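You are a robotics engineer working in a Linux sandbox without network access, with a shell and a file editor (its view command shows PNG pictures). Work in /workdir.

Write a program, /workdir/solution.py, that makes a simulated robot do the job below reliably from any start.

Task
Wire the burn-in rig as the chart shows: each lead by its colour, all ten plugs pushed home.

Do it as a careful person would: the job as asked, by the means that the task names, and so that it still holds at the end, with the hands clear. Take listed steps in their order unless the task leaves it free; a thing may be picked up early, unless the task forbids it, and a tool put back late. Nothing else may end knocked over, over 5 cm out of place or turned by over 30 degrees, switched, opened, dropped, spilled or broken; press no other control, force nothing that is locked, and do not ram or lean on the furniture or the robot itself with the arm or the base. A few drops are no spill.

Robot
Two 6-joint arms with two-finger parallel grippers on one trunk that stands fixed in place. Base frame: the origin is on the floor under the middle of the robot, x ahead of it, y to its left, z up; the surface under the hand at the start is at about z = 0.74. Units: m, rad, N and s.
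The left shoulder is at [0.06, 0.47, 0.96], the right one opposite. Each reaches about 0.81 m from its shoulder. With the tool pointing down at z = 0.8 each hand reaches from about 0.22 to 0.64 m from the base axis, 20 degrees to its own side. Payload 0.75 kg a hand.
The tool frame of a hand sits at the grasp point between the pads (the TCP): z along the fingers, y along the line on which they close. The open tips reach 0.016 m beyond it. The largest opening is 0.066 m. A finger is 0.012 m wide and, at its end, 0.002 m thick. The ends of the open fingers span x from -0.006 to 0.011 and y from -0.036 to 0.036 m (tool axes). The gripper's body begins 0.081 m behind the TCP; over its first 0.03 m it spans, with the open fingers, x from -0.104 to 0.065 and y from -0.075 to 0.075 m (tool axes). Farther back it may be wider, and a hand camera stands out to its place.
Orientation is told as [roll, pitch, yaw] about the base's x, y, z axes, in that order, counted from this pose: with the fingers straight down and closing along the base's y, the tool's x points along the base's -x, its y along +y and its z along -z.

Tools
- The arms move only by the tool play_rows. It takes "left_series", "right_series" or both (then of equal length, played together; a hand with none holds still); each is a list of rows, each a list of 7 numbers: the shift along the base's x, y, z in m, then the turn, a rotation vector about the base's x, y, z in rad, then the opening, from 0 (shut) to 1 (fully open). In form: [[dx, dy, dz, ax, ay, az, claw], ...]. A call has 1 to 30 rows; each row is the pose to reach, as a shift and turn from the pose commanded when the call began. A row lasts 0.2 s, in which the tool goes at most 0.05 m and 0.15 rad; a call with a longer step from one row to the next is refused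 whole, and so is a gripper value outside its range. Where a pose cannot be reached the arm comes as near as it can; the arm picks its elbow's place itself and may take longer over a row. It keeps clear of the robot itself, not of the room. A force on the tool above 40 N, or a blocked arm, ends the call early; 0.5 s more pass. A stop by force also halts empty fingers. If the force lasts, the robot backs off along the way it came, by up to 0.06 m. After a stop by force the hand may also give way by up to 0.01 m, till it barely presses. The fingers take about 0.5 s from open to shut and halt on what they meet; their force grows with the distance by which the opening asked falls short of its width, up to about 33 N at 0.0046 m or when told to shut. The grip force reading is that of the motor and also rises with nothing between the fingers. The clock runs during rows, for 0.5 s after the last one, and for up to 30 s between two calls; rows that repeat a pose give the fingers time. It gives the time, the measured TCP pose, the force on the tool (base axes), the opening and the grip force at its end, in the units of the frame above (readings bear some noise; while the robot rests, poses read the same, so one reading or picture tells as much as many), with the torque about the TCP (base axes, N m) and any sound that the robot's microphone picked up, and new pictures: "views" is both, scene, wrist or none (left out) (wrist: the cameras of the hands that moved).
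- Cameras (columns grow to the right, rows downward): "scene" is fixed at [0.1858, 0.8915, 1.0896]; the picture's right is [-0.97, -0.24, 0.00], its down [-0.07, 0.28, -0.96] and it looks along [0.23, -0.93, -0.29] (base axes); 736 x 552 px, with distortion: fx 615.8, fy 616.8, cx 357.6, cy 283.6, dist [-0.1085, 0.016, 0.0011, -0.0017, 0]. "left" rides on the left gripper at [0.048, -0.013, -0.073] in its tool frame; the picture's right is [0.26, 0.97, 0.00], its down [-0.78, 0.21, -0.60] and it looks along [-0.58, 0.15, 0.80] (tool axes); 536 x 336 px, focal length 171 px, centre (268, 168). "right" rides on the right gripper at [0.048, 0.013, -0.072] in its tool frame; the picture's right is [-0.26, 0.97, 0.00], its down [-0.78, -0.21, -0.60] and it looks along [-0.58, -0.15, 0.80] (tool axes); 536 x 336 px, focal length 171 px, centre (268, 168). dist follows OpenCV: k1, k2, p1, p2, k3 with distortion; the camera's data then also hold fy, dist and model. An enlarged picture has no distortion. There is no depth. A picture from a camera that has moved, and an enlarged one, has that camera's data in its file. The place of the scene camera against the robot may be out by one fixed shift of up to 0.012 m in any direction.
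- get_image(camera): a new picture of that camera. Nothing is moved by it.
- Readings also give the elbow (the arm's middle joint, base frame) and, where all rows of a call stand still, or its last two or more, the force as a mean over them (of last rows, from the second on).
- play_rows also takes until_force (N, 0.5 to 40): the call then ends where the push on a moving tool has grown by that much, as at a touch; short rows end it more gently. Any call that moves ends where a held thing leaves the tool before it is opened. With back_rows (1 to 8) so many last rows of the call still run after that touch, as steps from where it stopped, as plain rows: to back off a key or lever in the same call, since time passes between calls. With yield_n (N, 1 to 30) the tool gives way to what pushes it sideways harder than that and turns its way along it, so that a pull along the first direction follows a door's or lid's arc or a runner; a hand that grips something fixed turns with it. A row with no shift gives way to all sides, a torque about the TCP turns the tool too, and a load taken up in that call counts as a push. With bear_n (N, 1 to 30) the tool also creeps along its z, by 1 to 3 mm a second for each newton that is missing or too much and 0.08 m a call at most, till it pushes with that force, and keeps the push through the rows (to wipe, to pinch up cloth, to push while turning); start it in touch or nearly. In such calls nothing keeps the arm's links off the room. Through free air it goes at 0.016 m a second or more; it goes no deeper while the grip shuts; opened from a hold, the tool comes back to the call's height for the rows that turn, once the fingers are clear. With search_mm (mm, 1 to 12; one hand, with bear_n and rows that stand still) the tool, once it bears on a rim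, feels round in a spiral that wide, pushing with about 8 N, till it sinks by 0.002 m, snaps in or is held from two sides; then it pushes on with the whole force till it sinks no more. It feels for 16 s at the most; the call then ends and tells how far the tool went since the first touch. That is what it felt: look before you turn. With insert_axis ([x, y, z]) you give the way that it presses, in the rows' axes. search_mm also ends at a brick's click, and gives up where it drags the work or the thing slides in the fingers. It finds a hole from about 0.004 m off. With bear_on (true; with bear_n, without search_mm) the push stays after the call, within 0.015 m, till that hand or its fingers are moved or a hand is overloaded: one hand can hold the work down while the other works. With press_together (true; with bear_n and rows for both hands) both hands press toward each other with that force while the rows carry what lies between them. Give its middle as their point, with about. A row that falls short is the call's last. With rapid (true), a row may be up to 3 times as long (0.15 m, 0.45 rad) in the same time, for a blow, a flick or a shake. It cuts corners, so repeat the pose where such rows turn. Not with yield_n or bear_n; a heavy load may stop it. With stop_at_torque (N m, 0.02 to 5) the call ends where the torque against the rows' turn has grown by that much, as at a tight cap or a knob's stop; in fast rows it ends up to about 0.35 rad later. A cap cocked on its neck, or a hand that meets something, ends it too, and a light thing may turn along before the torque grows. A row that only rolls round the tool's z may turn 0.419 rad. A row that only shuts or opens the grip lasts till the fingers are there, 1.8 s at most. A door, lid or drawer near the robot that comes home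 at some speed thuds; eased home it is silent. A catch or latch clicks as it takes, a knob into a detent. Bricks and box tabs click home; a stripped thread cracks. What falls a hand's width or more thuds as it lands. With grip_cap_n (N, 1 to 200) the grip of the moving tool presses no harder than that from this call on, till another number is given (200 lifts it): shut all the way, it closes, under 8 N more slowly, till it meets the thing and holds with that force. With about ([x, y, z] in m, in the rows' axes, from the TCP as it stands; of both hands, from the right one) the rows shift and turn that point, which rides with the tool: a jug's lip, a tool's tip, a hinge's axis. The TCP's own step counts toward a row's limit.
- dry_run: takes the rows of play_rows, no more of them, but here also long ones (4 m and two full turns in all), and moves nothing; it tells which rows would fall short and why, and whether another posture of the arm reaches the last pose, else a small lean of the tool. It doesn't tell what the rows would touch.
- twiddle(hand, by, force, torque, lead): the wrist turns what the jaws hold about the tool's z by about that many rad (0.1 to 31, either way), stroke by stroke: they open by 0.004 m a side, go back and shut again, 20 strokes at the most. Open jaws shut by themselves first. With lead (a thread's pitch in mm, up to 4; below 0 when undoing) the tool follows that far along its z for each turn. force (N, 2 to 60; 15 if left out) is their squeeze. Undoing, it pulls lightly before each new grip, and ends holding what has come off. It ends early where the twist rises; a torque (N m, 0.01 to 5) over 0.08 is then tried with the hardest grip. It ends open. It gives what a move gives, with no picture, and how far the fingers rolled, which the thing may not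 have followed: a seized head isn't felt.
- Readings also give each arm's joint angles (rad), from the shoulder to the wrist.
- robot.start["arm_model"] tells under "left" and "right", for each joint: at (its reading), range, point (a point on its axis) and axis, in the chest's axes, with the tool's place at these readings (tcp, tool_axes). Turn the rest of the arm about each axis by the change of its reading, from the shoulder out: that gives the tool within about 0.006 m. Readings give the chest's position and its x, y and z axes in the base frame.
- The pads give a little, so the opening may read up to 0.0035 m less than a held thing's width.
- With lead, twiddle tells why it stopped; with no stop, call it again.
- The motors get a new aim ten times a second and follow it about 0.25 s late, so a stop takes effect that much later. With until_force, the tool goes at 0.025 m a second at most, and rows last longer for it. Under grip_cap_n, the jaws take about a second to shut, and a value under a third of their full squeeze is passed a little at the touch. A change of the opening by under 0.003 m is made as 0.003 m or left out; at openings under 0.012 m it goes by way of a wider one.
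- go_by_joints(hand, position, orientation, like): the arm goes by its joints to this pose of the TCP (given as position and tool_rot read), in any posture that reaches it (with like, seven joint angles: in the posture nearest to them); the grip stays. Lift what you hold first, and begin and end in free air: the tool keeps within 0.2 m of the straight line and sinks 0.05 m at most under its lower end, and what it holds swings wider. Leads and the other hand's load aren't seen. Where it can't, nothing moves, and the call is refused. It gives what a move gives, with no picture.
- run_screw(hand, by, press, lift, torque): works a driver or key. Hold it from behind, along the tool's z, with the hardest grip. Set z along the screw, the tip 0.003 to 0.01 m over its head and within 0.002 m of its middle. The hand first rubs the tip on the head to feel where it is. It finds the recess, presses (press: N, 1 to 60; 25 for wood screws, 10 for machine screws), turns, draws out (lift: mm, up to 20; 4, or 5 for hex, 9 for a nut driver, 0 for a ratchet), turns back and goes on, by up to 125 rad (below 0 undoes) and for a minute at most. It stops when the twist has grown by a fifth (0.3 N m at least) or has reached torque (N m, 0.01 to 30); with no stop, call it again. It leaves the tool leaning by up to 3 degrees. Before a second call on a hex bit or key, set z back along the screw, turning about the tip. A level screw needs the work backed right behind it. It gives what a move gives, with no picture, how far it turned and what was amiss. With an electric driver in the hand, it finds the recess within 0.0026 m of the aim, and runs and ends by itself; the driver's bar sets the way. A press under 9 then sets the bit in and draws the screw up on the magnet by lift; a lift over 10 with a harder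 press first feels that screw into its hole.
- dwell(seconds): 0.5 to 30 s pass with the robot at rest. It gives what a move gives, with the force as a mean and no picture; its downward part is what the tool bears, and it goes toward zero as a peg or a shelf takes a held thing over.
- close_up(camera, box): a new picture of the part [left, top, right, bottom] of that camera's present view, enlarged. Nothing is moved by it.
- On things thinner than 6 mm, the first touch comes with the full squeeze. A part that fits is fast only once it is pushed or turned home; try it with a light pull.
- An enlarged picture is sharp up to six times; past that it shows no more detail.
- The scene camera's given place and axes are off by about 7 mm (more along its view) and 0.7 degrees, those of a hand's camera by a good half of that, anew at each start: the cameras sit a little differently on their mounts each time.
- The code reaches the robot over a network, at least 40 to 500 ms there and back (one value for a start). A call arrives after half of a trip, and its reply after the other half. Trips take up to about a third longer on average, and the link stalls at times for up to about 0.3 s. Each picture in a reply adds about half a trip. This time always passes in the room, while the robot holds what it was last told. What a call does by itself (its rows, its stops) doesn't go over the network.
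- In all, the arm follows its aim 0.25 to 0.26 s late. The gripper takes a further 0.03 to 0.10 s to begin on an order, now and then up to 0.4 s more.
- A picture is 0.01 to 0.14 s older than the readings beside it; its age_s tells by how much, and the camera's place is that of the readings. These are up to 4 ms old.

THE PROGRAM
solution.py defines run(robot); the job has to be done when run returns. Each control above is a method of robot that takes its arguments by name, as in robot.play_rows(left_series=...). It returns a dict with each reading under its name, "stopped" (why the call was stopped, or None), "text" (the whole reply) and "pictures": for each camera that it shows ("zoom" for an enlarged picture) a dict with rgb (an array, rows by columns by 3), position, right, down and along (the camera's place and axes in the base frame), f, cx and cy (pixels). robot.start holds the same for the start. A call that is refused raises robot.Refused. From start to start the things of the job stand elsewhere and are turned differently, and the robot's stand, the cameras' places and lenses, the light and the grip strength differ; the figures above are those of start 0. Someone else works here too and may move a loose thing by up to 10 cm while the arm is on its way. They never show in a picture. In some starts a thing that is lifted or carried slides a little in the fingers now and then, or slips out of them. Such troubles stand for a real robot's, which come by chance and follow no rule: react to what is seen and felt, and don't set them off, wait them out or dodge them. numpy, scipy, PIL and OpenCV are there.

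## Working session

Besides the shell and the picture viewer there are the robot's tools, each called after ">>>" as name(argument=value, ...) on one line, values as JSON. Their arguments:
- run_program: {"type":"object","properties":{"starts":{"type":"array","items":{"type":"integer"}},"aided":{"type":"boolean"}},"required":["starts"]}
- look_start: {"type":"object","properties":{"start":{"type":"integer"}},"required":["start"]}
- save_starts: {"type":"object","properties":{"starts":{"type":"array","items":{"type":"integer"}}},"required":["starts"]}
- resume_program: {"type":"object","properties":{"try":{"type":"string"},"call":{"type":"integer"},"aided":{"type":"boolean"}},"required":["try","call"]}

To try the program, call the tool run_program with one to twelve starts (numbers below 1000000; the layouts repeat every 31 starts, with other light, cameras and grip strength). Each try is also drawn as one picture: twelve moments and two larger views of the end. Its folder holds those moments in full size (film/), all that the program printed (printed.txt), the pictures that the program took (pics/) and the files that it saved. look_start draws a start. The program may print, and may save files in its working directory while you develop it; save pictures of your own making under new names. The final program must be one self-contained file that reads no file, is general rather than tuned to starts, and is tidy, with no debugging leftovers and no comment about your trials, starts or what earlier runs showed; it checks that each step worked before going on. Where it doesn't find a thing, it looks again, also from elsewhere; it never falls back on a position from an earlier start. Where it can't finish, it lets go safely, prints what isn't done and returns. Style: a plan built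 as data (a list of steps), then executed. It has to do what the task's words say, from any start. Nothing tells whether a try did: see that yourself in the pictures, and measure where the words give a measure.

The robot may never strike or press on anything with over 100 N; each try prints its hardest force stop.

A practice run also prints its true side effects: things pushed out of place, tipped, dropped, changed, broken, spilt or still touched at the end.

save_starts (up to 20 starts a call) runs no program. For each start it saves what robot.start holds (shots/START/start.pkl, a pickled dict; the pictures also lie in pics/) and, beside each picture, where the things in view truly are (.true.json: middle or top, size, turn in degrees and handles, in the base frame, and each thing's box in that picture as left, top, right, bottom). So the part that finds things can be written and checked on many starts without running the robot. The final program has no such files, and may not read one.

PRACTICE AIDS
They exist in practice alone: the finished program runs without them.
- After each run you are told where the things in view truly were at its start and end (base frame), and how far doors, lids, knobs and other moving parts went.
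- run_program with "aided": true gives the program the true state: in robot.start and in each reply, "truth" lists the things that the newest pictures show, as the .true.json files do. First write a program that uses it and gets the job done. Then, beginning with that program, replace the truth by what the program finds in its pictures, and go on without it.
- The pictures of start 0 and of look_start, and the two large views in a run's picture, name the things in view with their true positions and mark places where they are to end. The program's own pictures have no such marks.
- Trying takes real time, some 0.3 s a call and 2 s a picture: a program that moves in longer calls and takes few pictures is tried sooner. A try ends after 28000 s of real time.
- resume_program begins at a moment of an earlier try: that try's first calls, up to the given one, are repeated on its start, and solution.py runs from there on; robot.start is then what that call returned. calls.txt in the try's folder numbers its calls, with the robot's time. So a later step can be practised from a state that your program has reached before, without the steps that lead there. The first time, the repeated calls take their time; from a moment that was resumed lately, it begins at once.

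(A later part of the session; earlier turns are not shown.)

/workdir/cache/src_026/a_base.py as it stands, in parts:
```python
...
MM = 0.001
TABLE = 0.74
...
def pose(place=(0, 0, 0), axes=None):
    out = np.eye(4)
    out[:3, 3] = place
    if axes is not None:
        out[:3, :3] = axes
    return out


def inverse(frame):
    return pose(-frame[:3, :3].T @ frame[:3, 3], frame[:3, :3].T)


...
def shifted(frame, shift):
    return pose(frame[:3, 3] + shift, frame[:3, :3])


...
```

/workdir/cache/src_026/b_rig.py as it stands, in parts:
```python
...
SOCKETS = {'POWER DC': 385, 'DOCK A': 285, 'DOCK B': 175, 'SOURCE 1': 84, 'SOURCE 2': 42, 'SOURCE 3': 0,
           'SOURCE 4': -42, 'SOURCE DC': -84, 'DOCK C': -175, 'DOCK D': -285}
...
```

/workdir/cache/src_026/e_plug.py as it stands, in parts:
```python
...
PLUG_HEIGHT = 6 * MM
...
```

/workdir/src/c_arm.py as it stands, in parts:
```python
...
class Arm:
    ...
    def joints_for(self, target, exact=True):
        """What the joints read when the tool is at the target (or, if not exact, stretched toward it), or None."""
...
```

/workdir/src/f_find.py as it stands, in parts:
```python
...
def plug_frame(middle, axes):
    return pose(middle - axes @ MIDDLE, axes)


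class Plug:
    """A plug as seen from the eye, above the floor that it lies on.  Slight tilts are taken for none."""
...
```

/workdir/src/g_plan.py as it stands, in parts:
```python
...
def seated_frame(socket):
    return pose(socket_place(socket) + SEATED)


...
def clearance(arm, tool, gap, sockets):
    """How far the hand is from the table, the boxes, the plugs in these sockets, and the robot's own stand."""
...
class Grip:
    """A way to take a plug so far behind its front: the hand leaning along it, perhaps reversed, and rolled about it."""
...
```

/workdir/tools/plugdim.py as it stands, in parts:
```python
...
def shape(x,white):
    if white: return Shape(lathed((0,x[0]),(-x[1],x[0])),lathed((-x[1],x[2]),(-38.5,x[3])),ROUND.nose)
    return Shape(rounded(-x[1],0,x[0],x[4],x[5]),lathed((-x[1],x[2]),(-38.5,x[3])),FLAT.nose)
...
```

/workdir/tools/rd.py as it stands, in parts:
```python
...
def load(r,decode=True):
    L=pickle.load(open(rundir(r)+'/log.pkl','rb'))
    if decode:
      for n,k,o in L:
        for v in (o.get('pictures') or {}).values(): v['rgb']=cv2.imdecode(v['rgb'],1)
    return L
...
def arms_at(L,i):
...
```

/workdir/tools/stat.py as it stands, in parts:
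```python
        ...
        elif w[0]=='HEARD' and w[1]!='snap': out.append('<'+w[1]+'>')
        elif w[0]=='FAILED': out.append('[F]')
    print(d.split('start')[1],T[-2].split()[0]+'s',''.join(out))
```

View /workdir/v/t.png

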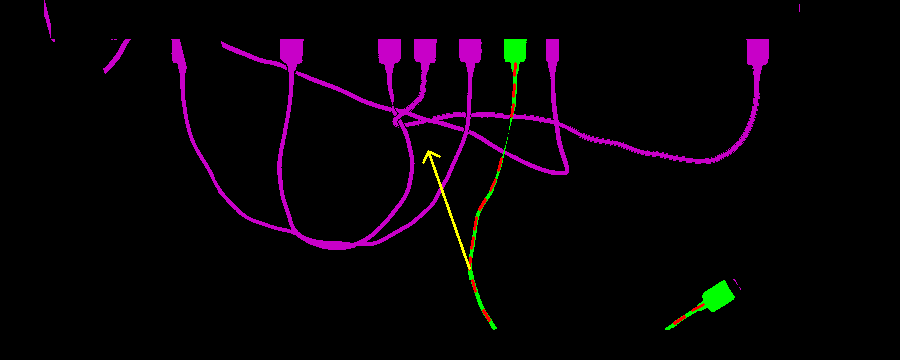

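>>> run_program(starts=[0,1,2,4,7,8,9,11,14,15,16,17])

```text
start 0: the program ran to its end; ended at 1142 s after 642 calls; force stops 0; side effects: none; picture: runs/027_start0/film.png
truly, at the start (base frame, m): red lead middle [0.349, 0.078, 0.743]; red plug middle [0.357, 0.35, 0.746], turned -1.0 degrees; red plug middle [0.342, -0.193, 0.746], turned 179.0 degrees; yellow lead middle [0.492, 0.168, 0.743]; yellow plug middle [0.496, 0.4, 0.746], turned -1.0 degrees; yellow plug middle [0.487, -0.063, 0.746], turned 179.0 degrees; green lead middle [0.279, -0.013, 0.743]; green plug middle [0.296, 0.258, 0.746], turned -4.0 degrees; green plug middle [0.262, -0.284, 0.746], turned 176.0 degrees; blue lead middle [0.445, -0.116, 0.743]; blue plug middle [0.463, 0.155, 0.746], turned -4.0 degrees; blue plug middle [0.427, -0.387, 0.746], turned 176.0 degrees; white lead middle [0.406, 0.089, 0.742]; white plug middle [0.444, 0.444, 0.746], turned -6.0 degrees; white plug middle [0.367, -0.266, 0.746], turned 174.0 degrees
truly, at the end (base frame, m): red lead middle [0.368, 0.19, 0.752]; red plug middle [0.493, 0.335, 0.77], turned -90.0 degrees; red plug middle [0.493, 0.05, 0.77], turned -90.0 degrees; yellow lead middle [0.4, 0.182, 0.754]; yellow plug middle [0.493, 0.226, 0.77], turned -91.0 degrees; yellow plug middle [0.493, 0.134, 0.77], turned -89.0 degrees; green lead middle [0.354, -0.048, 0.753]; green plug middle [0.493, 0.009, 0.77], turned -92.0 degrees; green plug middle [0.493, -0.125, 0.77], turned -90.0 degrees; blue lead middle [0.379, -0.063, 0.751]; blue plug middle [0.493, 0.093, 0.769], turned -92.0 degrees; blue plug middle [0.493, -0.235, 0.77], turned -90.0 degrees; white lead middle [0.393, 0.165, 0.75]; white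 plug middle [0.493, 0.435, 0.77], turned -90.0 degrees; white plug middle [0.494, -0.034, 0.77], turned -89.0 degrees
10 of 10 plugs are home.

start 1: the program ran to its end; ended at 1356 s after 733 calls; force stops 1, the hardest at 41 N; side effects: none; picture: runs/027_start1/film.png
truly, at the start (base frame, m): red lead middle [0.258, 0.078, 0.743]; red plug middle [0.265, 0.348, 0.746], turned -2.0 degrees; red plug middle [0.244, -0.191, 0.746], turned -176.0 degrees; yellow lead middle [0.433, -0.017, 0.743]; yellow plug middle [0.418, 0.214, 0.746], turned 4.0 degrees; yellow plug middle [0.447, -0.248, 0.746], turned -176.0 degrees; green lead middle [0.263, -0.114, 0.743]; green plug middle [0.22, 0.149, 0.746], turned -6.0 degrees; green plug middle [0.315, -0.377, 0.746], turned -170.0 degrees; blue lead middle [0.36, 0.024, 0.743]; blue plug middle [0.348, 0.288, 0.746], turned -2.0 degrees; blue plug middle [0.37, -0.236, 0.746], turned 162.0 degrees; white lead middle [0.367, 0.039, 0.743]; white plug middle [0.427, 0.389, 0.746], turned -8.0 degrees; white plug middle [0.316, -0.312, 0.746], turned 172.0 degrees
truly, at the end (base frame, m): red lead middle [0.319, 0.135, 0.751]; red plug middle [0.443, 0.285, 0.77], turned -89.0 degrees; red plug middle [0.443, 0.0, 0.77], turned -89.0 degrees; yellow lead middle [0.355, 0.063, 0.752]; yellow plug middle [0.443, 0.175, 0.77], turned -89.0 degrees; yellow plug middle [0.443, 0.083, 0.769], turned -86.0 degrees; green lead middle [0.319, -0.062, 0.753]; green plug middle [0.443, -0.042, 0.77], turned -91.0 degrees; green plug middle [0.443, -0.175, 0.77], turned -91.0 degrees; blue lead middle [0.362, -0.076, 0.751]; blue plug middle [0.443, 0.043, 0.77], turned -92.0 degrees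; blue plug middle [0.443, -0.285, 0.769], turned -91.0 degrees; white lead middle [0.317, 0.145, 0.752]; white plug middle [0.443, 0.385, 0.77], turned -90.0 degrees; white plug middle [0.444, -0.084, 0.77], turned -91.0 degrees
10 of 10 plugs are home.

start 2: the program ran to its end; ended at 1010 s after 615 calls; force stops 0; side effects: none; picture: runs/027_start2/film.png
truly, at the start (base frame, m): red lead middle [0.317, 0.114, 0.743]; red plug middle [0.334, 0.385, 0.746], turned -4.0 degrees; red plug middle [0.273, -0.151, 0.748], turned 158.0 degrees; yellow lead middle [0.419, 0.092, 0.743]; yellow plug middle [0.404, 0.323, 0.746], turned 4.0 degrees; yellow plug middle [0.427, -0.139, 0.746], turned -179.0 degrees; green lead middle [0.259, -0.135, 0.743]; green plug middle [0.251, 0.136, 0.746], turned 2.0 degrees; green plug middle [0.266, -0.407, 0.746], turned -178.0 degrees; blue lead middle [0.446, -0.159, 0.743]; blue plug middle [0.448, 0.113, 0.746], turned 0.0 degrees; blue plug middle [0.444, -0.43, 0.746], turned 180.0 degrees; white lead middle [0.293, -0.042, 0.742]; white plug middle [0.238, 0.311, 0.746], turned 9.0 degrees; white plug middle [0.348, -0.394, 0.746], turned -171.0 degrees
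truly, at the end (base frame, m): red lead middle [0.32, 0.151, 0.751]; red plug middle [0.443, 0.285, 0.77], turned -90.0 degrees; red plug middle [0.443, 0.0, 0.77], turned -90.0 degrees; yellow lead middle [0.326, 0.145, 0.756]; yellow plug middle [0.443, 0.175, 0.77], turned -91.0 degrees; yellow plug middle [0.443, 0.084, 0.77], turned -89.0 degrees; green lead middle [0.304, -0.106, 0.752]; green plug middle [0.443, -0.041, 0.77], turned -93.0 degrees; green plug middle [0.443, -0.175, 0.77], turned -90.0 degrees; blue lead middle [0.331, -0.126, 0.751]; blue plug middle [0.443, 0.043, 0.77], turned -91.0 degrees; blue plug middle [0.443, -0.285, 0.77], turned -89.0 degrees; white lead middle [0.31, 0.126, 0.751]; white plug middle [0.444, 0.385, 0.77], turned -90.0 degrees; white plug middle [0.444, -0.084, 0.77], turned -90.0 degrees
10 of 10 plugs are home.

start 4: the program ran to its end; ended at 1041 s after 653 calls; force stops 0; side effects: none; picture: runs/027_start4/film.png
truly, at the start (base frame, m): red lead middle [0.382, 0.028, 0.743]; red plug middle [0.413, 0.298, 0.746], turned -7.0 degrees; red plug middle [0.351, -0.242, 0.746], turned 173.0 degrees; yellow lead middle [0.465, 0.103, 0.743]; yellow plug middle [0.488, 0.334, 0.746], turned -2.0 degrees; yellow plug middle [0.429, -0.125, 0.746], turned 171.0 degrees; green lead middle [0.291, 0.01, 0.743]; green plug middle [0.301, 0.281, 0.746], turned -2.0 degrees; green plug middle [0.281, -0.262, 0.746], turned 178.0 degrees; blue lead middle [0.42, -0.116, 0.743]; blue plug middle [0.413, 0.155, 0.746], turned 2.0 degrees; blue plug middle [0.428, -0.388, 0.746], turned -178.0 degrees; white lead middle [0.436, -0.158, 0.744]; white plug middle [0.256, 0.065, 0.746],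 turned 84.0 degrees; white plug middle [0.452, -0.498, 0.746], turned 179.0 degrees
truly, at the end (base frame, m): red lead middle [0.37, 0.09, 0.75]; red plug middle [0.493, 0.235, 0.769], turned -90.0 degrees; red plug middle [0.493, -0.05, 0.769], turned -89.0 degrees; yellow lead middle [0.379, 0.063, 0.754]; yellow plug middle [0.493, 0.125, 0.77], turned -90.0 degrees; yellow plug middle [0.493, 0.034, 0.77], turned -89.0 degrees; green lead middle [0.385, -0.1, 0.755]; green plug middle [0.493, -0.091, 0.77], turned -92.0 degrees; green plug middle [0.493, -0.225, 0.77], turned -90.0 degrees; blue lead middle [0.401, -0.158, 0.75]; blue plug middle [0.493, -0.007, 0.77], turned -94.0 degrees; blue plug middle [0.493, -0.335, 0.77], turned -89.0 degrees; white lead middle [0.415, 0.095, 0.757]; white plug middle [0.493, 0.335, 0.77], turned 90.0 degrees; white plug middle [0.494, -0.134, 0.77], turned -90.0 degrees
10 of 10 plugs are home.

start 7: the program ran to its end; ended at 1101 s after 680 calls; force stops 0; side effects: none; picture: runs/027_start7/film.png
truly, at the start (base frame, m): red lead middle [0.277, 0.046, 0.743]; red plug middle [0.261, 0.317, 0.746], turned 2.0 degrees; red plug middle [0.287, -0.224, 0.746], turned -177.0 degrees; yellow lead middle [0.403, 0.012, 0.744]; yellow plug middle [0.419, 0.242, 0.746], turned -4.0 degrees; yellow plug middle [0.384, -0.218, 0.746], turned -180.0 degrees; green lead middle [0.306, -0.181, 0.743]; green plug middle [0.253, 0.085, 0.746], turned 15.0 degrees; green plug middle [0.346, -0.45, 0.746], turned -172.0 degrees; blue lead middle [0.398, -0.104, 0.743]; blue plug middle [0.34, 0.158, 0.746], turned 20.0 degrees; blue plug middle [0.444, -0.371, 0.746], turned -168.0 degrees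; white lead middle [0.398, 0.079, 0.754]; white plug middle [0.328, 0.421, 0.746], turned 17.0 degrees; white plug middle [0.51, -0.227, 0.805], turned -125.0 degrees
truly, at the end (base frame, m): red lead middle [0.323, 0.125, 0.752]; red plug middle [0.443, 0.285, 0.77], turned -90.0 degrees; red plug middle [0.443, -0.001, 0.77], turned -88.0 degrees; yellow lead middle [0.376, 0.064, 0.757]; yellow plug middle [0.443, 0.175, 0.769], turned -90.0 degrees; yellow plug middle [0.443, 0.083, 0.77], turned -88.0 degrees; green lead middle [0.311, -0.076, 0.752]; green plug middle [0.443, -0.042, 0.769], turned -90.0 degrees; green plug middle [0.443, -0.175, 0.77], turned -91.0 degrees; blue lead middle [0.331, -0.121, 0.752]; blue plug middle [0.443, 0.043, 0.77], turned -92.0 degrees; blue plug middle [0.443, -0.285, 0.77], turned -90.0 degrees; white lead middle [0.349, 0.144, 0.752]; white plug middle [0.443, 0.385, 0.77], turned -90.0 degrees; white plug middle [0.443, -0.084, 0.77], turned -90.0 degrees
10 of 10 plugs are home.

start 8: the program ran to its end; ended at 1120 s after 711 calls; force stops 0; side effects: none; picture: runs/027_start8/film.png
truly, at the start (base frame, m): red lead middle [0.266, 0.032, 0.743]; red plug middle [0.285, 0.301, 0.746], turned -5.0 degrees; red plug middle [0.242, -0.238, 0.746], turned 175.0 degrees; yellow lead middle [0.434, 0.116, 0.743]; yellow plug middle [0.436, 0.348, 0.746], turned 0.0 degrees; yellow plug middle [0.445, -0.115, 0.746], turned -175.0 degrees; green lead middle [0.247, -0.051, 0.743]; green plug middle [0.264, 0.219, 0.748], turned 5.0 degrees; green plug middle [0.219, -0.321, 0.746], turned 175.0 degrees; blue lead middle [0.405, 0.053, 0.743]; blue plug middle [0.383, 0.323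, 0.746], turned 2.0 degrees; blue plug middle [0.428, -0.217, 0.746], turned -176.0 degrees; white lead middle [0.403, 0.101, 0.744]; white plug middle [0.417, 0.454, 0.746], turned -3.0 degrees; white plug middle [0.377, -0.252, 0.746], turned 177.0 degrees
truly, at the end (base frame, m): red lead middle [0.318, 0.139, 0.752]; red plug middle [0.443, 0.285, 0.77], turned -90.0 degrees; red plug middle [0.443, 0.0, 0.77], turned -89.0 degrees; yellow lead middle [0.353, 0.068, 0.754]; yellow plug middle [0.443, 0.175, 0.77], turned -89.0 degrees; yellow plug middle [0.443, 0.083, 0.769], turned -88.0 degrees; green lead middle [0.307, -0.088, 0.753]; green plug middle [0.443, -0.041, 0.77], turned -92.0 degrees; green plug middle [0.443, -0.175, 0.77], turned -89.0 degrees; blue lead middle [0.373, -0.072, 0.754]; blue plug middle [0.443, 0.042, 0.771], turned -89.0 degrees; blue plug middle [0.443, -0.285, 0.77], turned -91.0 degrees; white lead middle [0.303, 0.144, 0.748]; white plug middle [0.444, 0.385, 0.77], turned -90.0 degrees; white plug middle [0.443, -0.084, 0.77], turned -90.0 degrees
10 of 10 plugs are home.

start 9: the program ran to its end; ended at 1502 s after 863 calls; force stops 0; side effects: none; picture: runs/027_start9/film.png
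truly, at the start (base frame, m): red lead middle [0.376, 0.158, 0.743]; red plug middle [0.341, 0.427, 0.746], turned 8.0 degrees; red plug middle [0.416, -0.11, 0.746], turned -175.0 degrees; yellow lead middle [0.437, -0.045, 0.743]; yellow plug middle [0.443, 0.186, 0.746], turned -1.0 degrees; yellow plug middle [0.431, -0.277, 0.746], turned 179.0 degrees; green lead middle [0.242, -0.002, 0.743]; green plug middle [0.242, 0.269, 0.746], turned 0.0 degrees; green plug middle [0.242, -0.274, 0.746], turned -180.0 degrees; blue lead middle [0.404, -0.021, 0.743]; blue plug middle [0.435, 0.248, 0.746], turned -8.0 degrees; blue plug middle [0.364, -0.289, 0.746], turned 175.0 degrees; white lead middle [0.377, -0.052, 0.742]; white plug middle [0.337, 0.301, 0.746], turned 7.0 degrees; white plug middle [0.421, -0.403, 0.746], turned -175.0 degrees
truly, at the end (base frame, m): red lead middle [0.333, 0.142, 0.751]; red plug middle [0.443, 0.285, 0.77], turned -90.0 degrees; red plug middle [0.443, -0.001, 0.77], turned -89.0 degrees; yellow lead middle [0.355, 0.064, 0.758]; yellow plug middle [0.443, 0.175, 0.77], turned -89.0 degrees; yellow plug middle [0.443, 0.083, 0.77], turned -87.0 degrees; green lead middle [0.306, -0.093, 0.752]; green plug middle [0.443, -0.042, 0.77], turned -91.0 degrees; green plug middle [0.443, -0.175, 0.77], turned -90.0 degrees; blue lead middle [0.367, -0.076, 0.754]; blue plug middle [0.443, 0.043, 0.77], turned -92.0 degrees; blue plug middle [0.443, -0.285, 0.77], turned -91.0 degrees; white lead middle [0.344, 0.126, 0.749]; white plug middle [0.385, 0.449, 0.746], turned 157.0 degrees; white plug middle [0.443, -0.084, 0.771], turned -90.0 degrees
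CAP 9

start 11: the program ran to its end; ended at 982 s after 598 calls; force stops 0; side effects: none; picture: runs/027_start11/film.png
truly, at the start (base frame, m): red lead middle [0.362, 0.012, 0.743]; red plug middle [0.381, 0.283, 0.746], turned -8.0 degrees; red plug middle [0.357, -0.259, 0.746], turned 179.0 degrees; yellow lead middle [0.473, -0.001, 0.743]; yellow plug middle [0.483, 0.23, 0.746], turned -3.0 degrees; yellow plug middle [0.476, -0.232, 0.746], turned -174.0 degrees; green lead middle [0.297, -0.138, 0.743]; green plug middle [0.281, 0.133, 0.746], turned 3.0 degrees; green plug middle [0.313, -0.409, 0.746], turned -177.0 degrees; blue lead middle [0.452, -0.216, 0.743]; blue plug middle [0.408, 0.051, 0.746], turned 8.0 degrees; blue plug middle [0.488, -0.486, 0.746], turned -172.0 degrees; white lead middle [0.38, 0.017, 0.742]; white plug middle [0.345, 0.37, 0.746], turned 8.0 degrees; white plug middle [0.441, -0.329, 0.746], turned -156.0 degrees
truly, at the end (base frame, m): red lead middle [0.38, 0.062, 0.752]; red plug middle [0.493, 0.235, 0.77], turned -89.0 degrees; red plug middle [0.493, -0.051, 0.77], turned -88.0 degrees; yellow lead middle [0.375, 0.074, 0.753]; yellow plug middle [0.493, 0.125, 0.77], turned -91.0 degrees; yellow plug middle [0.493, 0.034, 0.77], turned -89.0 degrees; green lead middle [0.354, -0.158, 0.755]; green plug middle [0.493, -0.092, 0.77], turned -89.0 degrees; green plug middle [0.493, -0.225, 0.77], turned -89.0 degrees; blue lead middle [0.378, -0.166, 0.751]; blue plug middle [0.493, -0.007, 0.77], turned -92.0 degrees; blue plug middle [0.493, -0.335, 0.77], turned -90.0 degrees; white lead middle [0.383, 0.085, 0.752]; white plug middle [0.493, 0.335, 0.77], turned -90.0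 degrees; white plug middle [0.494, -0.134, 0.77], turned -90.0 degrees
10 of 10 plugs are home.

start 14: the program ran to its end; ended at 1225 s after 652 calls; force stops 0; side effects: none; picture: runs/027_start14/film.png
truly, at the start (base frame, m): red lead middle [0.32, 0.01, 0.743]; red plug middle [0.261, 0.271, 0.746], turned 5.0 degrees; red plug middle [0.36, -0.254, 0.746], turned 173.0 degrees; yellow lead middle [0.487, -0.006, 0.743]; yellow plug middle [0.497, 0.226, 0.746], turned -2.0 degrees; yellow plug middle [0.476, -0.237, 0.746], turned 177.0 degrees; green lead middle [0.312, -0.103, 0.743]; green plug middle [0.296, 0.163, 0.746], turned 17.0 degrees; green plug middle [0.352, -0.366, 0.746], turned -154.0 degrees; blue lead middle [0.454, -0.202, 0.743]; blue plug middle [0.461, 0.069, 0.746], turned -2.0 degrees; blue plug middle [0.447, -0.474, 0.746], turned 178.0 degrees; white lead middle [0.393, -0.095, 0.742]; white plug middle [0.411, 0.261, 0.746], turned -3.0 degrees; white plug middle [0.375, -0.451, 0.746], turned 177.0 degrees
truly, at the end (base frame, m): red lead middle [0.369, 0.084, 0.752]; red plug middle [0.493, 0.235, 0.77], turned -90.0 degrees; red plug middle [0.493, -0.05, 0.77], turned -89.0 degrees; yellow lead middle [0.381, 0.07, 0.756]; yellow plug middle [0.493, 0.125, 0.77], turned -90.0 degrees; yellow plug middle [0.493, 0.034, 0.77], turned -89.0 degrees; green lead middle [0.354, -0.156, 0.753]; green plug middle [0.493, -0.092, 0.77], turned -90.0 degrees; green plug middle [0.493, -0.225, 0.77], turned -89.0 degrees; blue lead middle [0.375, -0.169, 0.752]; blue plug middle [0.493, -0.007, 0.77], turned -91.0 degrees; blue plug middle [0.493, -0.335, 0.77], turned -90.0 degrees; white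 lead middle [0.368, 0.071, 0.749]; white plug middle [0.494, 0.335, 0.77], turned -89.0 degrees; white plug middle [0.494, -0.134, 0.77], turned -90.0 degrees
10 of 10 plugs are home.

start 15: the program ran to its end; ended at 1289 s after 667 calls; force stops 0; side effects: none; picture: runs/027_start15/film.png
truly, at the start (base frame, m): red lead middle [0.311, 0.057, 0.743]; red plug middle [0.331, 0.328, 0.746], turned -4.0 degrees; red plug middle [0.29, -0.214, 0.746], turned 176.0 degrees; yellow lead middle [0.415, 0.067, 0.744]; yellow plug middle [0.407, 0.297, 0.746], turned -2.0 degrees; yellow plug middle [0.393, -0.16, 0.748], turned 165.0 degrees; green lead middle [0.241, -0.083, 0.743]; green plug middle [0.24, 0.189, 0.746], turned 0.0 degrees; green plug middle [0.241, -0.354, 0.746], turned -180.0 degrees; blue lead middle [0.401, -0.058, 0.743]; blue plug middle [0.442, 0.206, 0.746], turned 5.0 degrees; blue plug middle [0.352, -0.324, 0.746], turned 171.0 degrees; white lead middle [0.397, -0.094, 0.743]; white plug middle [0.347, 0.259, 0.746], turned 7.0 degrees; white plug middle [0.449, -0.447, 0.746], turned -169.0 degrees; wiring chart middle [0.796, -0.174, 0.873], turned -82.0 degrees
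truly, at the end (base frame, m): red lead middle [0.319, 0.088, 0.752]; red plug middle [0.443, 0.235, 0.77], turned -89.0 degrees; red plug middle [0.443, -0.05, 0.77], turned -90.0 degrees; yellow lead middle [0.324, 0.086, 0.755]; yellow plug middle [0.443, 0.125, 0.77], turned -91.0 degrees; yellow plug middle [0.443, 0.034, 0.77], turned -90.0 degrees; green lead middle [0.303, -0.157, 0.752]; green plug middle [0.443, -0.092, 0.77], turned -90.0 degrees; green plug middle [0.443, -0.225, 0.77], turned -90.0 degrees; blue lead middle [0.404, -0.14, 0.751]; blue plug middle [0.443, -0.008, 0.77], turned -91.0 degrees; blue plug middle [0.443, -0.335, 0.77], turned -90.0 degrees; white lead middle [0.33, 0.065, 0.749]; white plug middle [0.443, 0.335, 0.77], turned -89.0 degrees; white plug middle [0.443, -0.134, 0.77], turned -89.0 degrees
10 of 10 plugs are home.

start 16: the program ran to its end; ended at 1060 s after 651 calls; force stops 0; side effects: none; picture: runs/027_start16/film.png
truly, at the start (base frame, m): red lead middle [0.257, 0.023, 0.743]; red plug middle [0.28, 0.294, 0.746], turned -5.0 degrees; red plug middle [0.235, -0.247, 0.746], turned 175.0 degrees; yellow lead middle [0.419, 0.078, 0.743]; yellow plug middle [0.439, 0.306, 0.746], turned -14.0 degrees; yellow plug middle [0.418, -0.153, 0.746], turned 179.0 degrees; green lead middle [0.213, -0.049, 0.743]; green plug middle [0.203, 0.223, 0.746], turned 2.0 degrees; green plug middle [0.223, -0.32, 0.746], turned -178.0 degrees; blue lead middle [0.404, -0.105, 0.743]; blue plug middle [0.445, 0.162, 0.746], turned -3.0 degrees; blue plug middle [0.364, -0.373, 0.746], turned 173.0 degrees; white lead middle [0.344, -0.107, 0.742]; white plug middle [0.339, 0.249, 0.746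], turned 1.0 degrees; white plug middle [0.349, -0.464, 0.746], turned -177.0 degrees
truly, at the end (base frame, m): red lead middle [0.317, 0.094, 0.753]; red plug middle [0.443, 0.235, 0.77], turned -89.0 degrees; red plug middle [0.443, -0.05, 0.77], turned -91.0 degrees; yellow lead middle [0.331, 0.056, 0.754]; yellow plug middle [0.443, 0.125, 0.77], turned -91.0 degrees; yellow plug middle [0.443, 0.033, 0.77], turned -87.0 degrees; green lead middle [0.304, -0.158, 0.753]; green plug middle [0.443, -0.092, 0.77], turned -90.0 degrees; green plug middle [0.443, -0.225, 0.77], turned -90.0 degrees; blue lead middle [0.329, -0.156, 0.751]; blue plug middle [0.443, -0.008, 0.769], turned -90.0 degrees; blue plug middle [0.443, -0.334, 0.77], turned -92.0 degrees; white lead middle [0.326, 0.061, 0.752]; white plug middle [0.444, 0.335, 0.77], turned 93.0 degrees; white plug middle [0.444, -0.134, 0.77], turned -90.0 degrees
10 of 10 plugs are home.

start 17: the program ran to its end; ended at 936 s after 596 calls; force stops 0; side effects: none; picture: runs/027_start17/film.png
truly, at the start (base frame, m): red lead middle [0.321, -0.071, 0.743]; red plug middle [0.347, 0.199, 0.746], turned -6.0 degrees; red plug middle [0.294, -0.342, 0.746], turned 174.0 degrees; yellow lead middle [0.396, 0.01, 0.743]; yellow plug middle [0.386, 0.242, 0.746], turned 3.0 degrees; yellow plug middle [0.419, -0.22, 0.748], turned -170.0 degrees; green lead middle [0.216, -0.079, 0.743]; green plug middle [0.216, 0.193, 0.746], turned 0.0 degrees; green plug middle [0.215, -0.35, 0.746], turned 180.0 degrees; blue lead middle [0.412, -0.186, 0.743]; blue plug middle [0.419, 0.085, 0.746], turned -2.0 degrees; blue plug middle [0.404, -0.458, 0.746], turned 178.0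 degrees; white lead middle [0.439, -0.169, 0.742]; white plug middle [0.44, 0.188, 0.746], turned 0.0 degrees; white plug middle [0.437, -0.526, 0.746], turned 180.0 degrees
truly, at the end (base frame, m): red lead middle [0.32, 0.03, 0.751]; red plug middle [0.443, 0.185, 0.77], turned -89.0 degrees; red plug middle [0.443, -0.1, 0.77], turned -90.0 degrees; yellow lead middle [0.325, 0.028, 0.754]; yellow plug middle [0.443, 0.076, 0.77], turned -93.0 degrees; yellow plug middle [0.443, -0.016, 0.769], turned -89.0 degrees; green lead middle [0.304, -0.201, 0.751]; green plug middle [0.443, -0.142, 0.77], turned -89.0 degrees; green plug middle [0.443, -0.275, 0.77], turned -89.0 degrees; blue lead middle [0.347, -0.192, 0.75]; blue plug middle [0.443, -0.057, 0.77], turned -91.0 degrees; blue plug middle [0.443, -0.385, 0.77], turned -91.0 degrees; white lead middle [0.37, 0.001, 0.752]; white plug middle [0.443, 0.285, 0.769], turned 89.0 degrees; white plug middle [0.442, -0.184, 0.77], turned -90.0 degrees
10 of 10 plugs are home.
```

```bash
cd /workdir; cp solution.py cache/dev_027.py; cp -r src cache/src_027; sed -i "s/        elif w\[0\]=='FAILED'/        elif w[0]=='TUG': out.append('T')\n        elif w[0]=='cannot': out.append('c')\n        elif w[0]=='FAILED'/" tools/stat.py; python tools/stat.py 27; grep STOP runs/027_*/trace.txt | cut -c1-170;  grep -v -E "spot|sight|label|held|PROBE|near|push|chart| grip | place |lowered" runs/027_start9/trace.txt | awk '/white POWER/{f=1} f' | cut -c1-150 | head -60
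```

```text
0 1137s  y>DB:r(5.5)d+ b>S2:d+ y>S1:rxrxrxGT(0.0)rxrxr(0.0)xGT(2.3)d+ w>PDC:d+ b>DD:d+ w>SDC:d+ r>S3:rd+ r>DA:d+ g>S4:d+ g>DC:d+
1 1351s  y>S1:r(2.9)d+ w>PDC:r(5.0)d+ y>DB:rFrxr(5.7)xr(0.8)xGT(1.5)d+ b>S2:d+ b>DD:d+ g>DC:d+ w>SDC:d+ r>DA:d+ r>S3:r(19.5)d+ g>S4:r(5.0)r(5.9)d+
2 1005s  b>S2:r(6.2)d+ b>DD:d+ y>S1:rd+ y>DB:d+ w>SDC:d+ r>DA:d+ r>S3:d+ g>DC:d+ g>S4:rd+ w>PDC:rd+
4 1037s  y>S1:r(6.2)d+ w>SDC:d+ b>DD:d+ b>S2:d+ y>DB:d+ r>DA:d+ r>S3:d+ g>S4:rrd+ g>DC:d+ w>PDC:r(1.8)dnc!d+
7 1097s  w>SDC:d+ b>DD:rd+ y>DB:r(19.6)d+ y>S1:rrd+ g>DC:d+ b>S2:d+ w>PDC:d+ r>S3:d+ r>DA:d+ g>S4:r(19.4)dB+
8 1116s  y>S1:r(6.2)d+ y>DB:r(2.1)d+ w>PDC:d+ b>S2:d+ w>SDC:d+ b>DD:r(6.2)d+ g>S4:r(5.2)dc!d+ r>S3:r(19.8)d+ r>DA:r(6.2)d+ g>DC:r(5.7)d+
9 1498s  y>DB:r(6.0)d+ b>S2:r(5.7)d+ y>S1:r(5.5)d+ r>S3:d+ w>SDC:d+ b>DD:d+ r>DA:d+ w>PDC:rrrrrrrrrrrr[F] g>S4:r(20.0)Sr(5.7)d+ g>DC:r(19.8)d+[F]
11 978s  y>DB:r(5.9)d+ w>SDC:d+ b>DD:d+ b>S2:rd+ y>S1:r(1.8)d+ r>DA:d+ r>S3:rd+ w>PDC:d+ g>DC:d+ g>S4:d+
14 1220s  y>DB:r(5.9)d+ b>S2:rd+ y>S1:rd+ b>DD:d+ w>SDC:d+ w>PDC:d+ r>S3:r(21.3)r(5.9)d+ g>DC:d+ g>S4:r(5.3)d+ r>DA:d+
15 1284s  b>S2:r(5.5)r(19.5)d+ y>DB:d+ y>S1:rd+ w>SDC:rd+ b>DD:d+ w>PDC:d+ r>DA:d+ r>S3:d+ g>DC:rd+ g>S4:r(20.2)d+
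16 1056s  b>S2:r(2.8)d+ y>DB:r(2.4)d+ y>S1:d+ b>DD:d+ w>SDC:d+ w>PDC:d+ r>DA:d+ r>S3:r(5.5)d+ g>DC:r(6.3)d+ g>S4:rxr(2.5)r(5.7)d+
17 932s  y>S1:r(3.1)d+ w>SDC:d+ b>S2:r(5.4)d+ b>DD:d+ y>DB:d+ w>PDC:d+ r>DA:r(5.8)d+ r>S3:d+ g>DC:r(5.8)d+ g>S4:r(5.1)d+
runs/027_start1/trace.txt: 419 #206 STOP stopped in row 2 (left hand): the force on the tool passed its limit at 41 N (the readings are from after the stop); the commande
runs/027_start7/trace.txt:1064 #631 STOP stopped in row 6 (left hand): the arm was blocked; the commanded pose is now the measured one
runs/027_start9/trace.txt:1286 #727 STOP stopped in row 4 (left hand): the held thing left the tool; the commanded pose is now the measured one
 646 #404 TRY white POWER DC
 659 #429 close 0.97 [-0.2 -1. 0.5] 6.31 0.00 0.00 0.00
 659 #429 GRIP [-109.4 299.9 6.3] 89.49 0.00 0.00 (left relay 14.00 0.00 0 0 12.00 8.50)
 677 #429 gripped 10.50 -0.29 [-0.4 -1.7 -0.4 -4.4 -0.9 1.5]
 691 #429 laid 10.50 [ 2.7 -0.9 1.1 -3.6 -7.4 4. ]
 694 #429 TRY white POWER DC
 706 #453 close 0.97 [-0.1 -0.8 0.4] 6.15 0.01 0.00 0.00
 706 #453 GRIP [-98.8 347.4 6.2] 82.32 0.00 0.00 (left relay 14.00 0.00 0 0 12.00 8.50)
 723 #453 gripped 10.50 -0.06 [ 0.8 -0.1 -0.1 0.4 -5.1 -4.1]
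 735 #453 laid 10.50 [-0.5 0.8 0.1 0.3 4.1 4.4]
 738 #453 TRY white POWER DC
 750 #474 close 1.00 [-0.3 -0.6 0.2] 6.15 0.01 0.00 0.00
 750 #474 GRIP [-59.6 393. 6.2] 55.32 0.00 0.00 (left relay 14.00 0.00 0 0 12.00 8.50)
 767 #474 gripped 10.50 -0.06 [ 0.3 1.3 -0.2 6.4 -4. 5.4]
 779 #474 laid 10.50 [-2.7 2.1 0.8 5.3 11.6 1.9]
 782 #474 TRY white POWER DC
 793 #495 close 0.97 [ 0.1 -0.4 0.5] 6.38 0.00 0.00 0.00
 793 #495 GRIP [-122.4 414.2 6.4] 66.02 0.00 0.00 (left relay 14.00 0.00 0 0 12.00 8.50)
 810 #495 gripped 10.50 -0.12 [ 0.1 -0.1 -0. -0.4 0.7 5.4]
 825 #495 laid 10.50 [ 2.2 1.8 0.4 7.2 -8.7 8.1]
 828 #495 TRY white POWER DC
 839 #519 close 0.98 [-0.4 -0.1 0.3] 6.19 0.00 0.00 0.00
 839 #519 GRIP [-179.9 398.1 6.2] 63.37 0.00 0.00 (left relay 14.00 0.00 0 0 12.00 8.50)
 856 #519 gripped 10.50 -0.16 [-0. 1. -0. 0.9 -0.2 -3.9]
 871 #519 laid 10.50 [ 0.4 -0.6 0.2 -0.4 -2.8 -4.3]
 874 #519 TRY white POWER DC
 892 #544 close 1.00 [-0.7 0.2 -0.2] 5.57 -0.00 0.00 0.00
 892 #544 GRIP [-163.6 349.4 5.6] 32.48 0.00 0.00 (left relay 14.00 0.00 0 0 12.00 8.50)
 909 #544 gripped 10.50 0.00 [ 1.6 0.3 0.5 6.7 -3.6 3.7]
 925 #544 laid 10.50 [-2.8 1.6 -0.3 9.6 6.7 2.1]
 928 #544 TRY white POWER DC
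 941 #565 close 1.00 [-0.9 0.7 -0.1] 5.77 0.00 0.00 0.00
 941 #565 GRIP [-106.7 243.3 5.8] -9.68 0.00 0.00 (left relay 14.00 0.00 0 0 12.00 8.50)
 957 #565 gripped 10.50 0.00 [ 0.4 -1.8 0.4 -7.2 -4. 0.6]
 974 #565 laid 10.50 [ 0.3 -0.2 0.5 1.2 -0.7 4.6]
 978 #565 TRY white POWER DC
 998 #593 close 0.98 [-1.3 0. -0.2] 5.54 0.01 0.00 0.00
 998 #593 GRIP [-134.7 183.6 5.5] 0.31 0.00 0.00 (left relay 14.00 0.00 0 0 12.00 8.50)
1013 #593 gripped 10.50 0.00 [ 0.4 0.5 0.5 4.9 -2.4 0.7]
1033 #593 laid 10.50 [-0.4 -1.2 1. -6.2 0.2 2.1]
1036 #593 TRY white POWER DC
1055 #621 close 0.97 [-0.4 1.1 -0. ] 5.65 0.00 0.00 0.00
1055 #621 GRIP [-179.8 60.4 5.7] -2.15 0.00 0.00 (left relay 14.00 0.00 0 0 12.00 8.50)
1070 #621 gripped 10.50 0.00 [ 0.8 -0.8 0.3 -5.6 0.9 0.6]
1090 #621 laid 10.50 [-1.5 2. 0.1 7.7 4.4 0.8]
1093 #621 TRY white POWER DC
1105 #647 close 0.97 [-1.1 0.6 0.4] 6.42 0.01 0.00 0.00
1105 #647 GRIP [-167. -59.4 6.4] -5.34 0.00 0.00 (left relay 14.00 0.00 0 0 12.00 8.50)
1120 #647 gripped 10.50 -0.25 [-0.3 0.1 -0.2 1.6 -1.3 -7.5]
1136 #647 laid 10.50 [ 0.5 -2.1 2.2 -11.7 -5.8 1.8]
1139 #647 TRY white POWER DC
1158 #674 close 0.99 [-0.6 1.2 1.1] 6.90 0.00 0.00 0.00
1158 #674 GRIP [-193.7 1.1 6.9] 7.49 0.00 0.00 (left relay 14.00 0.00 0 0 12.00 8.50)
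1174 #674 gripped 10.50 -0.93 [ 1.3 -0.1 -0.9 -1.3 -3.4 1.9]
1196 #674 laid 10.50 [-1.1 0.8 0.5 5.3 3. 5.6]
1199 #674 TRY white POWER DC
1223 #705 close 0.99 [-0.8 0.5 0.6] 6.58 0.01 0.00 0.00
1223 #705 GRIP [-54.5 120.5 6.6] -30.20 0.00 0.00 (left relay 14.00 0.00 0 0 12.00 8.50)
1236 #705 gripped 10.50 -0.27 [-2.7 2.8 -0.3 14.3 9.2 6.5]
1263 #705 laid 10.50 [ 2.4 0.5 0.7 0. -6.3 -1. ]
```

```bash
cd /workdir/tools && cat > tins.py <<'EOF'
from rd import *
from h_job import *
L=load('27:9',False); A=arms_at(L,400)
for rig in ([0.459,0.05],[0.459,0],[0.459,-0.1],[0.509,0.05],[0.509,-0.05]):
  for a in A: a.base=inverse(pose([*rig,TABLE]))
  for s in ('POWER DC','DOCK A','SOURCE 2','SOURCE DC','DOCK D'):
    col='white' if 'DC' in s else 'red'; flat=Plug(col,plug_frame(PLUG_HEIGHT*Z,np.eye(3))); a=A[int(rig[1]+SOCKETS[s]*MM<0)]; out=[]
    for back,lean in ((14,0.15),(14,0.27),(19,0.2),(19,.27),(14,0.35),(14,0.45),(14,0.55)):
        g=Grip(a,flat,0,2*flat.shape.half_width,12*MM,back*MM,lean); t=seated_frame(s)@g.frame
        J=[a.joints_for(shifted(t,d*X)) for d in (0.005,-0.045)]
        out.append('%5.1f %s'%(clearance(a,t,g.width+8*MM,[k for k in SOCKETS if k!=s])/MM,'/'.join('%.2f'%j[4] if j is not None else 'None' for j in J)))
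    print(rig,s.ljust(9),' | '.join(out))
print(A[0].limits.T)
EOF
python tins.py; cd ..; grep -h cannot runs/027_*/trace.txt; grep -B3 -A3 "STOP" runs/027_start1/trace.txt | cut -c1-170
```

```text
[0.459, 0.05] POWER DC    3.2 0.52/0.43 |   7.9 0.34/0.25 |  10.1 0.44/0.35 |  12.6 0.33/0.24 |  11.1 0.22/0.13 |  11.6 0.07/-0.07 |  11.9 -0.13/-0.23
[0.459, 0.05] DOCK A      3.2 0.58/0.49 |   7.9 0.42/0.34 |  10.1 0.50/0.42 |  12.6 0.41/0.34 |  11.1 0.32/0.26 |  11.6 0.23/0.22 |  11.9 0.23/0.28
[0.459, 0.05] SOURCE 2    3.2 0.97/0.88 |   7.9 0.84/0.77 |   8.8 0.90/0.82 |   8.8 0.83/0.77 |   8.8 0.77/0.72 |   7.5 0.70/0.67 |   5.7 0.66/0.65
[0.459, 0.05] SOURCE DC   3.2 1.14/1.03 |   7.9 1.00/0.92 |  10.1 1.07/0.97 |  10.0 0.99/0.92 |   9.0 0.93/0.87 |   8.1 0.85/0.81 |   8.1 0.80/0.78
[0.459, 0.05] DOCK D      3.2 0.70/0.62 |   7.9 0.56/0.49 |  10.1 0.63/0.56 |  12.6 0.55/0.49 |  11.1 0.48/0.43 |  11.6 0.41/0.39 |  11.9 0.38/0.40
[0.459, 0] POWER DC    3.2 0.55/0.45 |   7.9 0.37/0.29 |  10.1 0.46/0.38 |  12.6 0.36/0.28 |  11.1 0.26/0.19 |  11.6 0.15/0.14 |  11.9 0.17/0.25
[0.459, 0] DOCK A      3.2 0.63/0.55 |   7.9 0.48/0.41 |  10.1 0.56/0.48 |  12.6 0.48/0.41 |  11.1 0.39/0.34 |  11.6 0.31/0.30 |  11.9 0.30/0.33
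[0.459, 0] SOURCE 2    3.2 1.11/1.00 |   7.9 0.98/0.90 |   8.8 1.04/0.95 |   8.8 0.97/0.89 |   8.8 0.90/0.84 |   7.5 0.83/0.79 |   5.7 0.78/0.76
[0.459, 0] SOURCE DC   3.2 0.99/0.90 |   7.9 0.86/0.79 |  10.1 0.92/0.84 |  10.0 0.85/0.79 |   9.0 0.79/0.74 |   8.1 0.72/0.69 |   8.1 0.68/0.67
[0.459, 0] DOCK D      3.2 0.63/0.55 |   7.9 0.48/0.42 |  10.1 0.56/0.48 |  12.6 0.48/0.41 |  11.1 0.39/0.34 |  11.6 0.32/0.30 |  11.9 0.30/0.34
[0.459, -0.1] POWER DC    3.2 0.63/0.55 |   7.9 0.48/0.41 |  10.1 0.56/0.48 |  12.6 0.48/0.41 |  11.1 0.39/0.34 |  11.6 0.31/0.30 |  11.9 0.30/0.33
[0.459, -0.1] DOCK A      3.2 0.78/0.69 |   7.9 0.64/0.58 |  10.1 0.71/0.64 |  12.6 0.64/0.58 |  11.1 0.57/0.53 |  11.6 0.50/0.48 |  11.9 0.47/0.48
[0.459, -0.1] SOURCE 2    3.2 1.06/0.96 |   7.9 0.93/0.86 |   8.8 0.99/0.91 |   8.8 0.92/0.85 |   8.8 0.86/0.80 |   7.5 0.79/0.75 |   5.7 0.74/0.73
[0.459, -0.1] SOURCE DC   3.2 0.78/0.70 |   7.9 0.65/0.59 |  10.1 0.71/0.64 |  10.0 0.64/0.58 |   9.0 0.57/0.53 |   8.1 0.50/0.48 |   8.1 0.47/0.48
[0.459, -0.1] DOCK D      3.2 0.55/0.45 |   7.9 0.37/0.29 |  10.1 0.46/0.38 |  12.6 0.36/0.28 |  11.1 0.26/0.19 |  11.6 0.15/0.14 |  11.9 0.17/0.25
[0.509, 0.05] POWER DC    3.2 0.63/0.52 |   7.9 0.44/0.34 |  10.1 0.54/0.44 |  12.6 0.43/0.33 |  11.1 0.32/0.22 |  11.6 0.16/0.07 |  11.9 -0.06/-0.13
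[0.509, 0.05] DOCK A      3.2 0.68/0.58 |   7.9 0.51/0.42 |  10.1 0.60/0.50 |  12.6 0.50/0.41 |  11.1 0.40/0.32 |  11.6 0.28/0.23 |  11.9 0.21/0.23
[0.509, 0.05] SOURCE 2    3.2 1.09/0.97 |   7.9 0.93/0.84 |   8.8 1.01/0.90 |   8.8 0.92/0.83 |   8.8 0.84/0.77 |   7.5 0.75/0.70 |   5.7 0.68/0.66
[0.509, 0.05] SOURCE DC   3.2 None/1.14 |   7.9 1.13/1.00 |  10.1 None/1.07 |  10.0 1.12/0.99 |   9.0 1.03/0.93 |   8.1 0.92/0.85 |   8.1 0.84/0.80
[0.509, 0.05] DOCK D      3.2 0.80/0.70 |   7.9 0.64/0.56 |  10.1 0.72/0.63 |  12.6 0.63/0.55 |  11.1 0.55/0.48 |  11.6 0.45/0.41 |  11.9 0.39/0.38
[0.509, -0.05] POWER DC    3.2 0.68/0.58 |   7.9 0.51/0.42 |  10.1 0.60/0.50 |  12.6 0.50/0.41 |  11.1 0.40/0.32 |  11.6 0.28/0.23 |  11.9 0.21/0.23
[0.509, -0.05] DOCK A      3.2 0.80/0.70 |   7.9 0.64/0.56 |  10.1 0.72/0.63 |  12.6 0.63/0.55 |  11.1 0.54/0.48 |  11.6 0.45/0.40 |  11.9 0.38/0.38
[0.509, -0.05] SOURCE 2    3.2 None/1.25 |   7.9 None/1.10 |   8.8 None/1.17 |   8.8 None/1.09 |   8.8 None/1.02 |   7.5 1.02/0.93 |   5.7 0.93/0.87
[0.509, -0.05] SOURCE DC   3.2 0.98/0.87 |   7.9 0.83/0.75 |  10.1 0.90/0.81 |  10.0 0.82/0.74 |   9.0 0.74/0.67 |   8.1 0.65/0.61 |   8.1 0.59/0.57
[0.509, -0.05] DOCK D      3.2 0.68/0.58 |   7.9 0.51/0.42 |  10.1 0.60/0.51 |  12.6 0.50/0.41 |  11.1 0.40/0.32 |  11.6 0.28/0.23 |  11.9 0.21/0.23
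[[-3.05 -1.82  0.03 -3.05 -1.83 -3.05]
 [ 3.05  1.22  3.11  3.05  2.2   3.05]]
 918 #575 cannot 9.31 [ 0.4 0.6 2.3 0.2 -0.7 -0.1]
 672 #425 cannot 9.03 [ 1. 1.1 0.7 -0.4 1.1 1.3]
 388 #206 place 2.51 ([-60. 315. 6.] 0.00)
 403 #206 lowered [ 0.8 -1.2 -0.5 -5.4 -3. -5.4]
 405 #206 gripped 18.90 -0.49 [ 0.6 -1. -1.2 -5.7 -6.1 1.6]
 419 #206 STOP stopped in row 2 (left hand): the force on the tool passed its limit at 41 N (the readings are from after the stop); the commanded pose is now the measured
 420 #206 laid 18.80 [ 4.4 -11.8 23.6 -4.8 -25. -30.4]
 424 #206 TRY yellow DOCK B
 428 #228 sight 0.92 [-0.2 0. 0.2 0.3 -2.1 -0.1]
```

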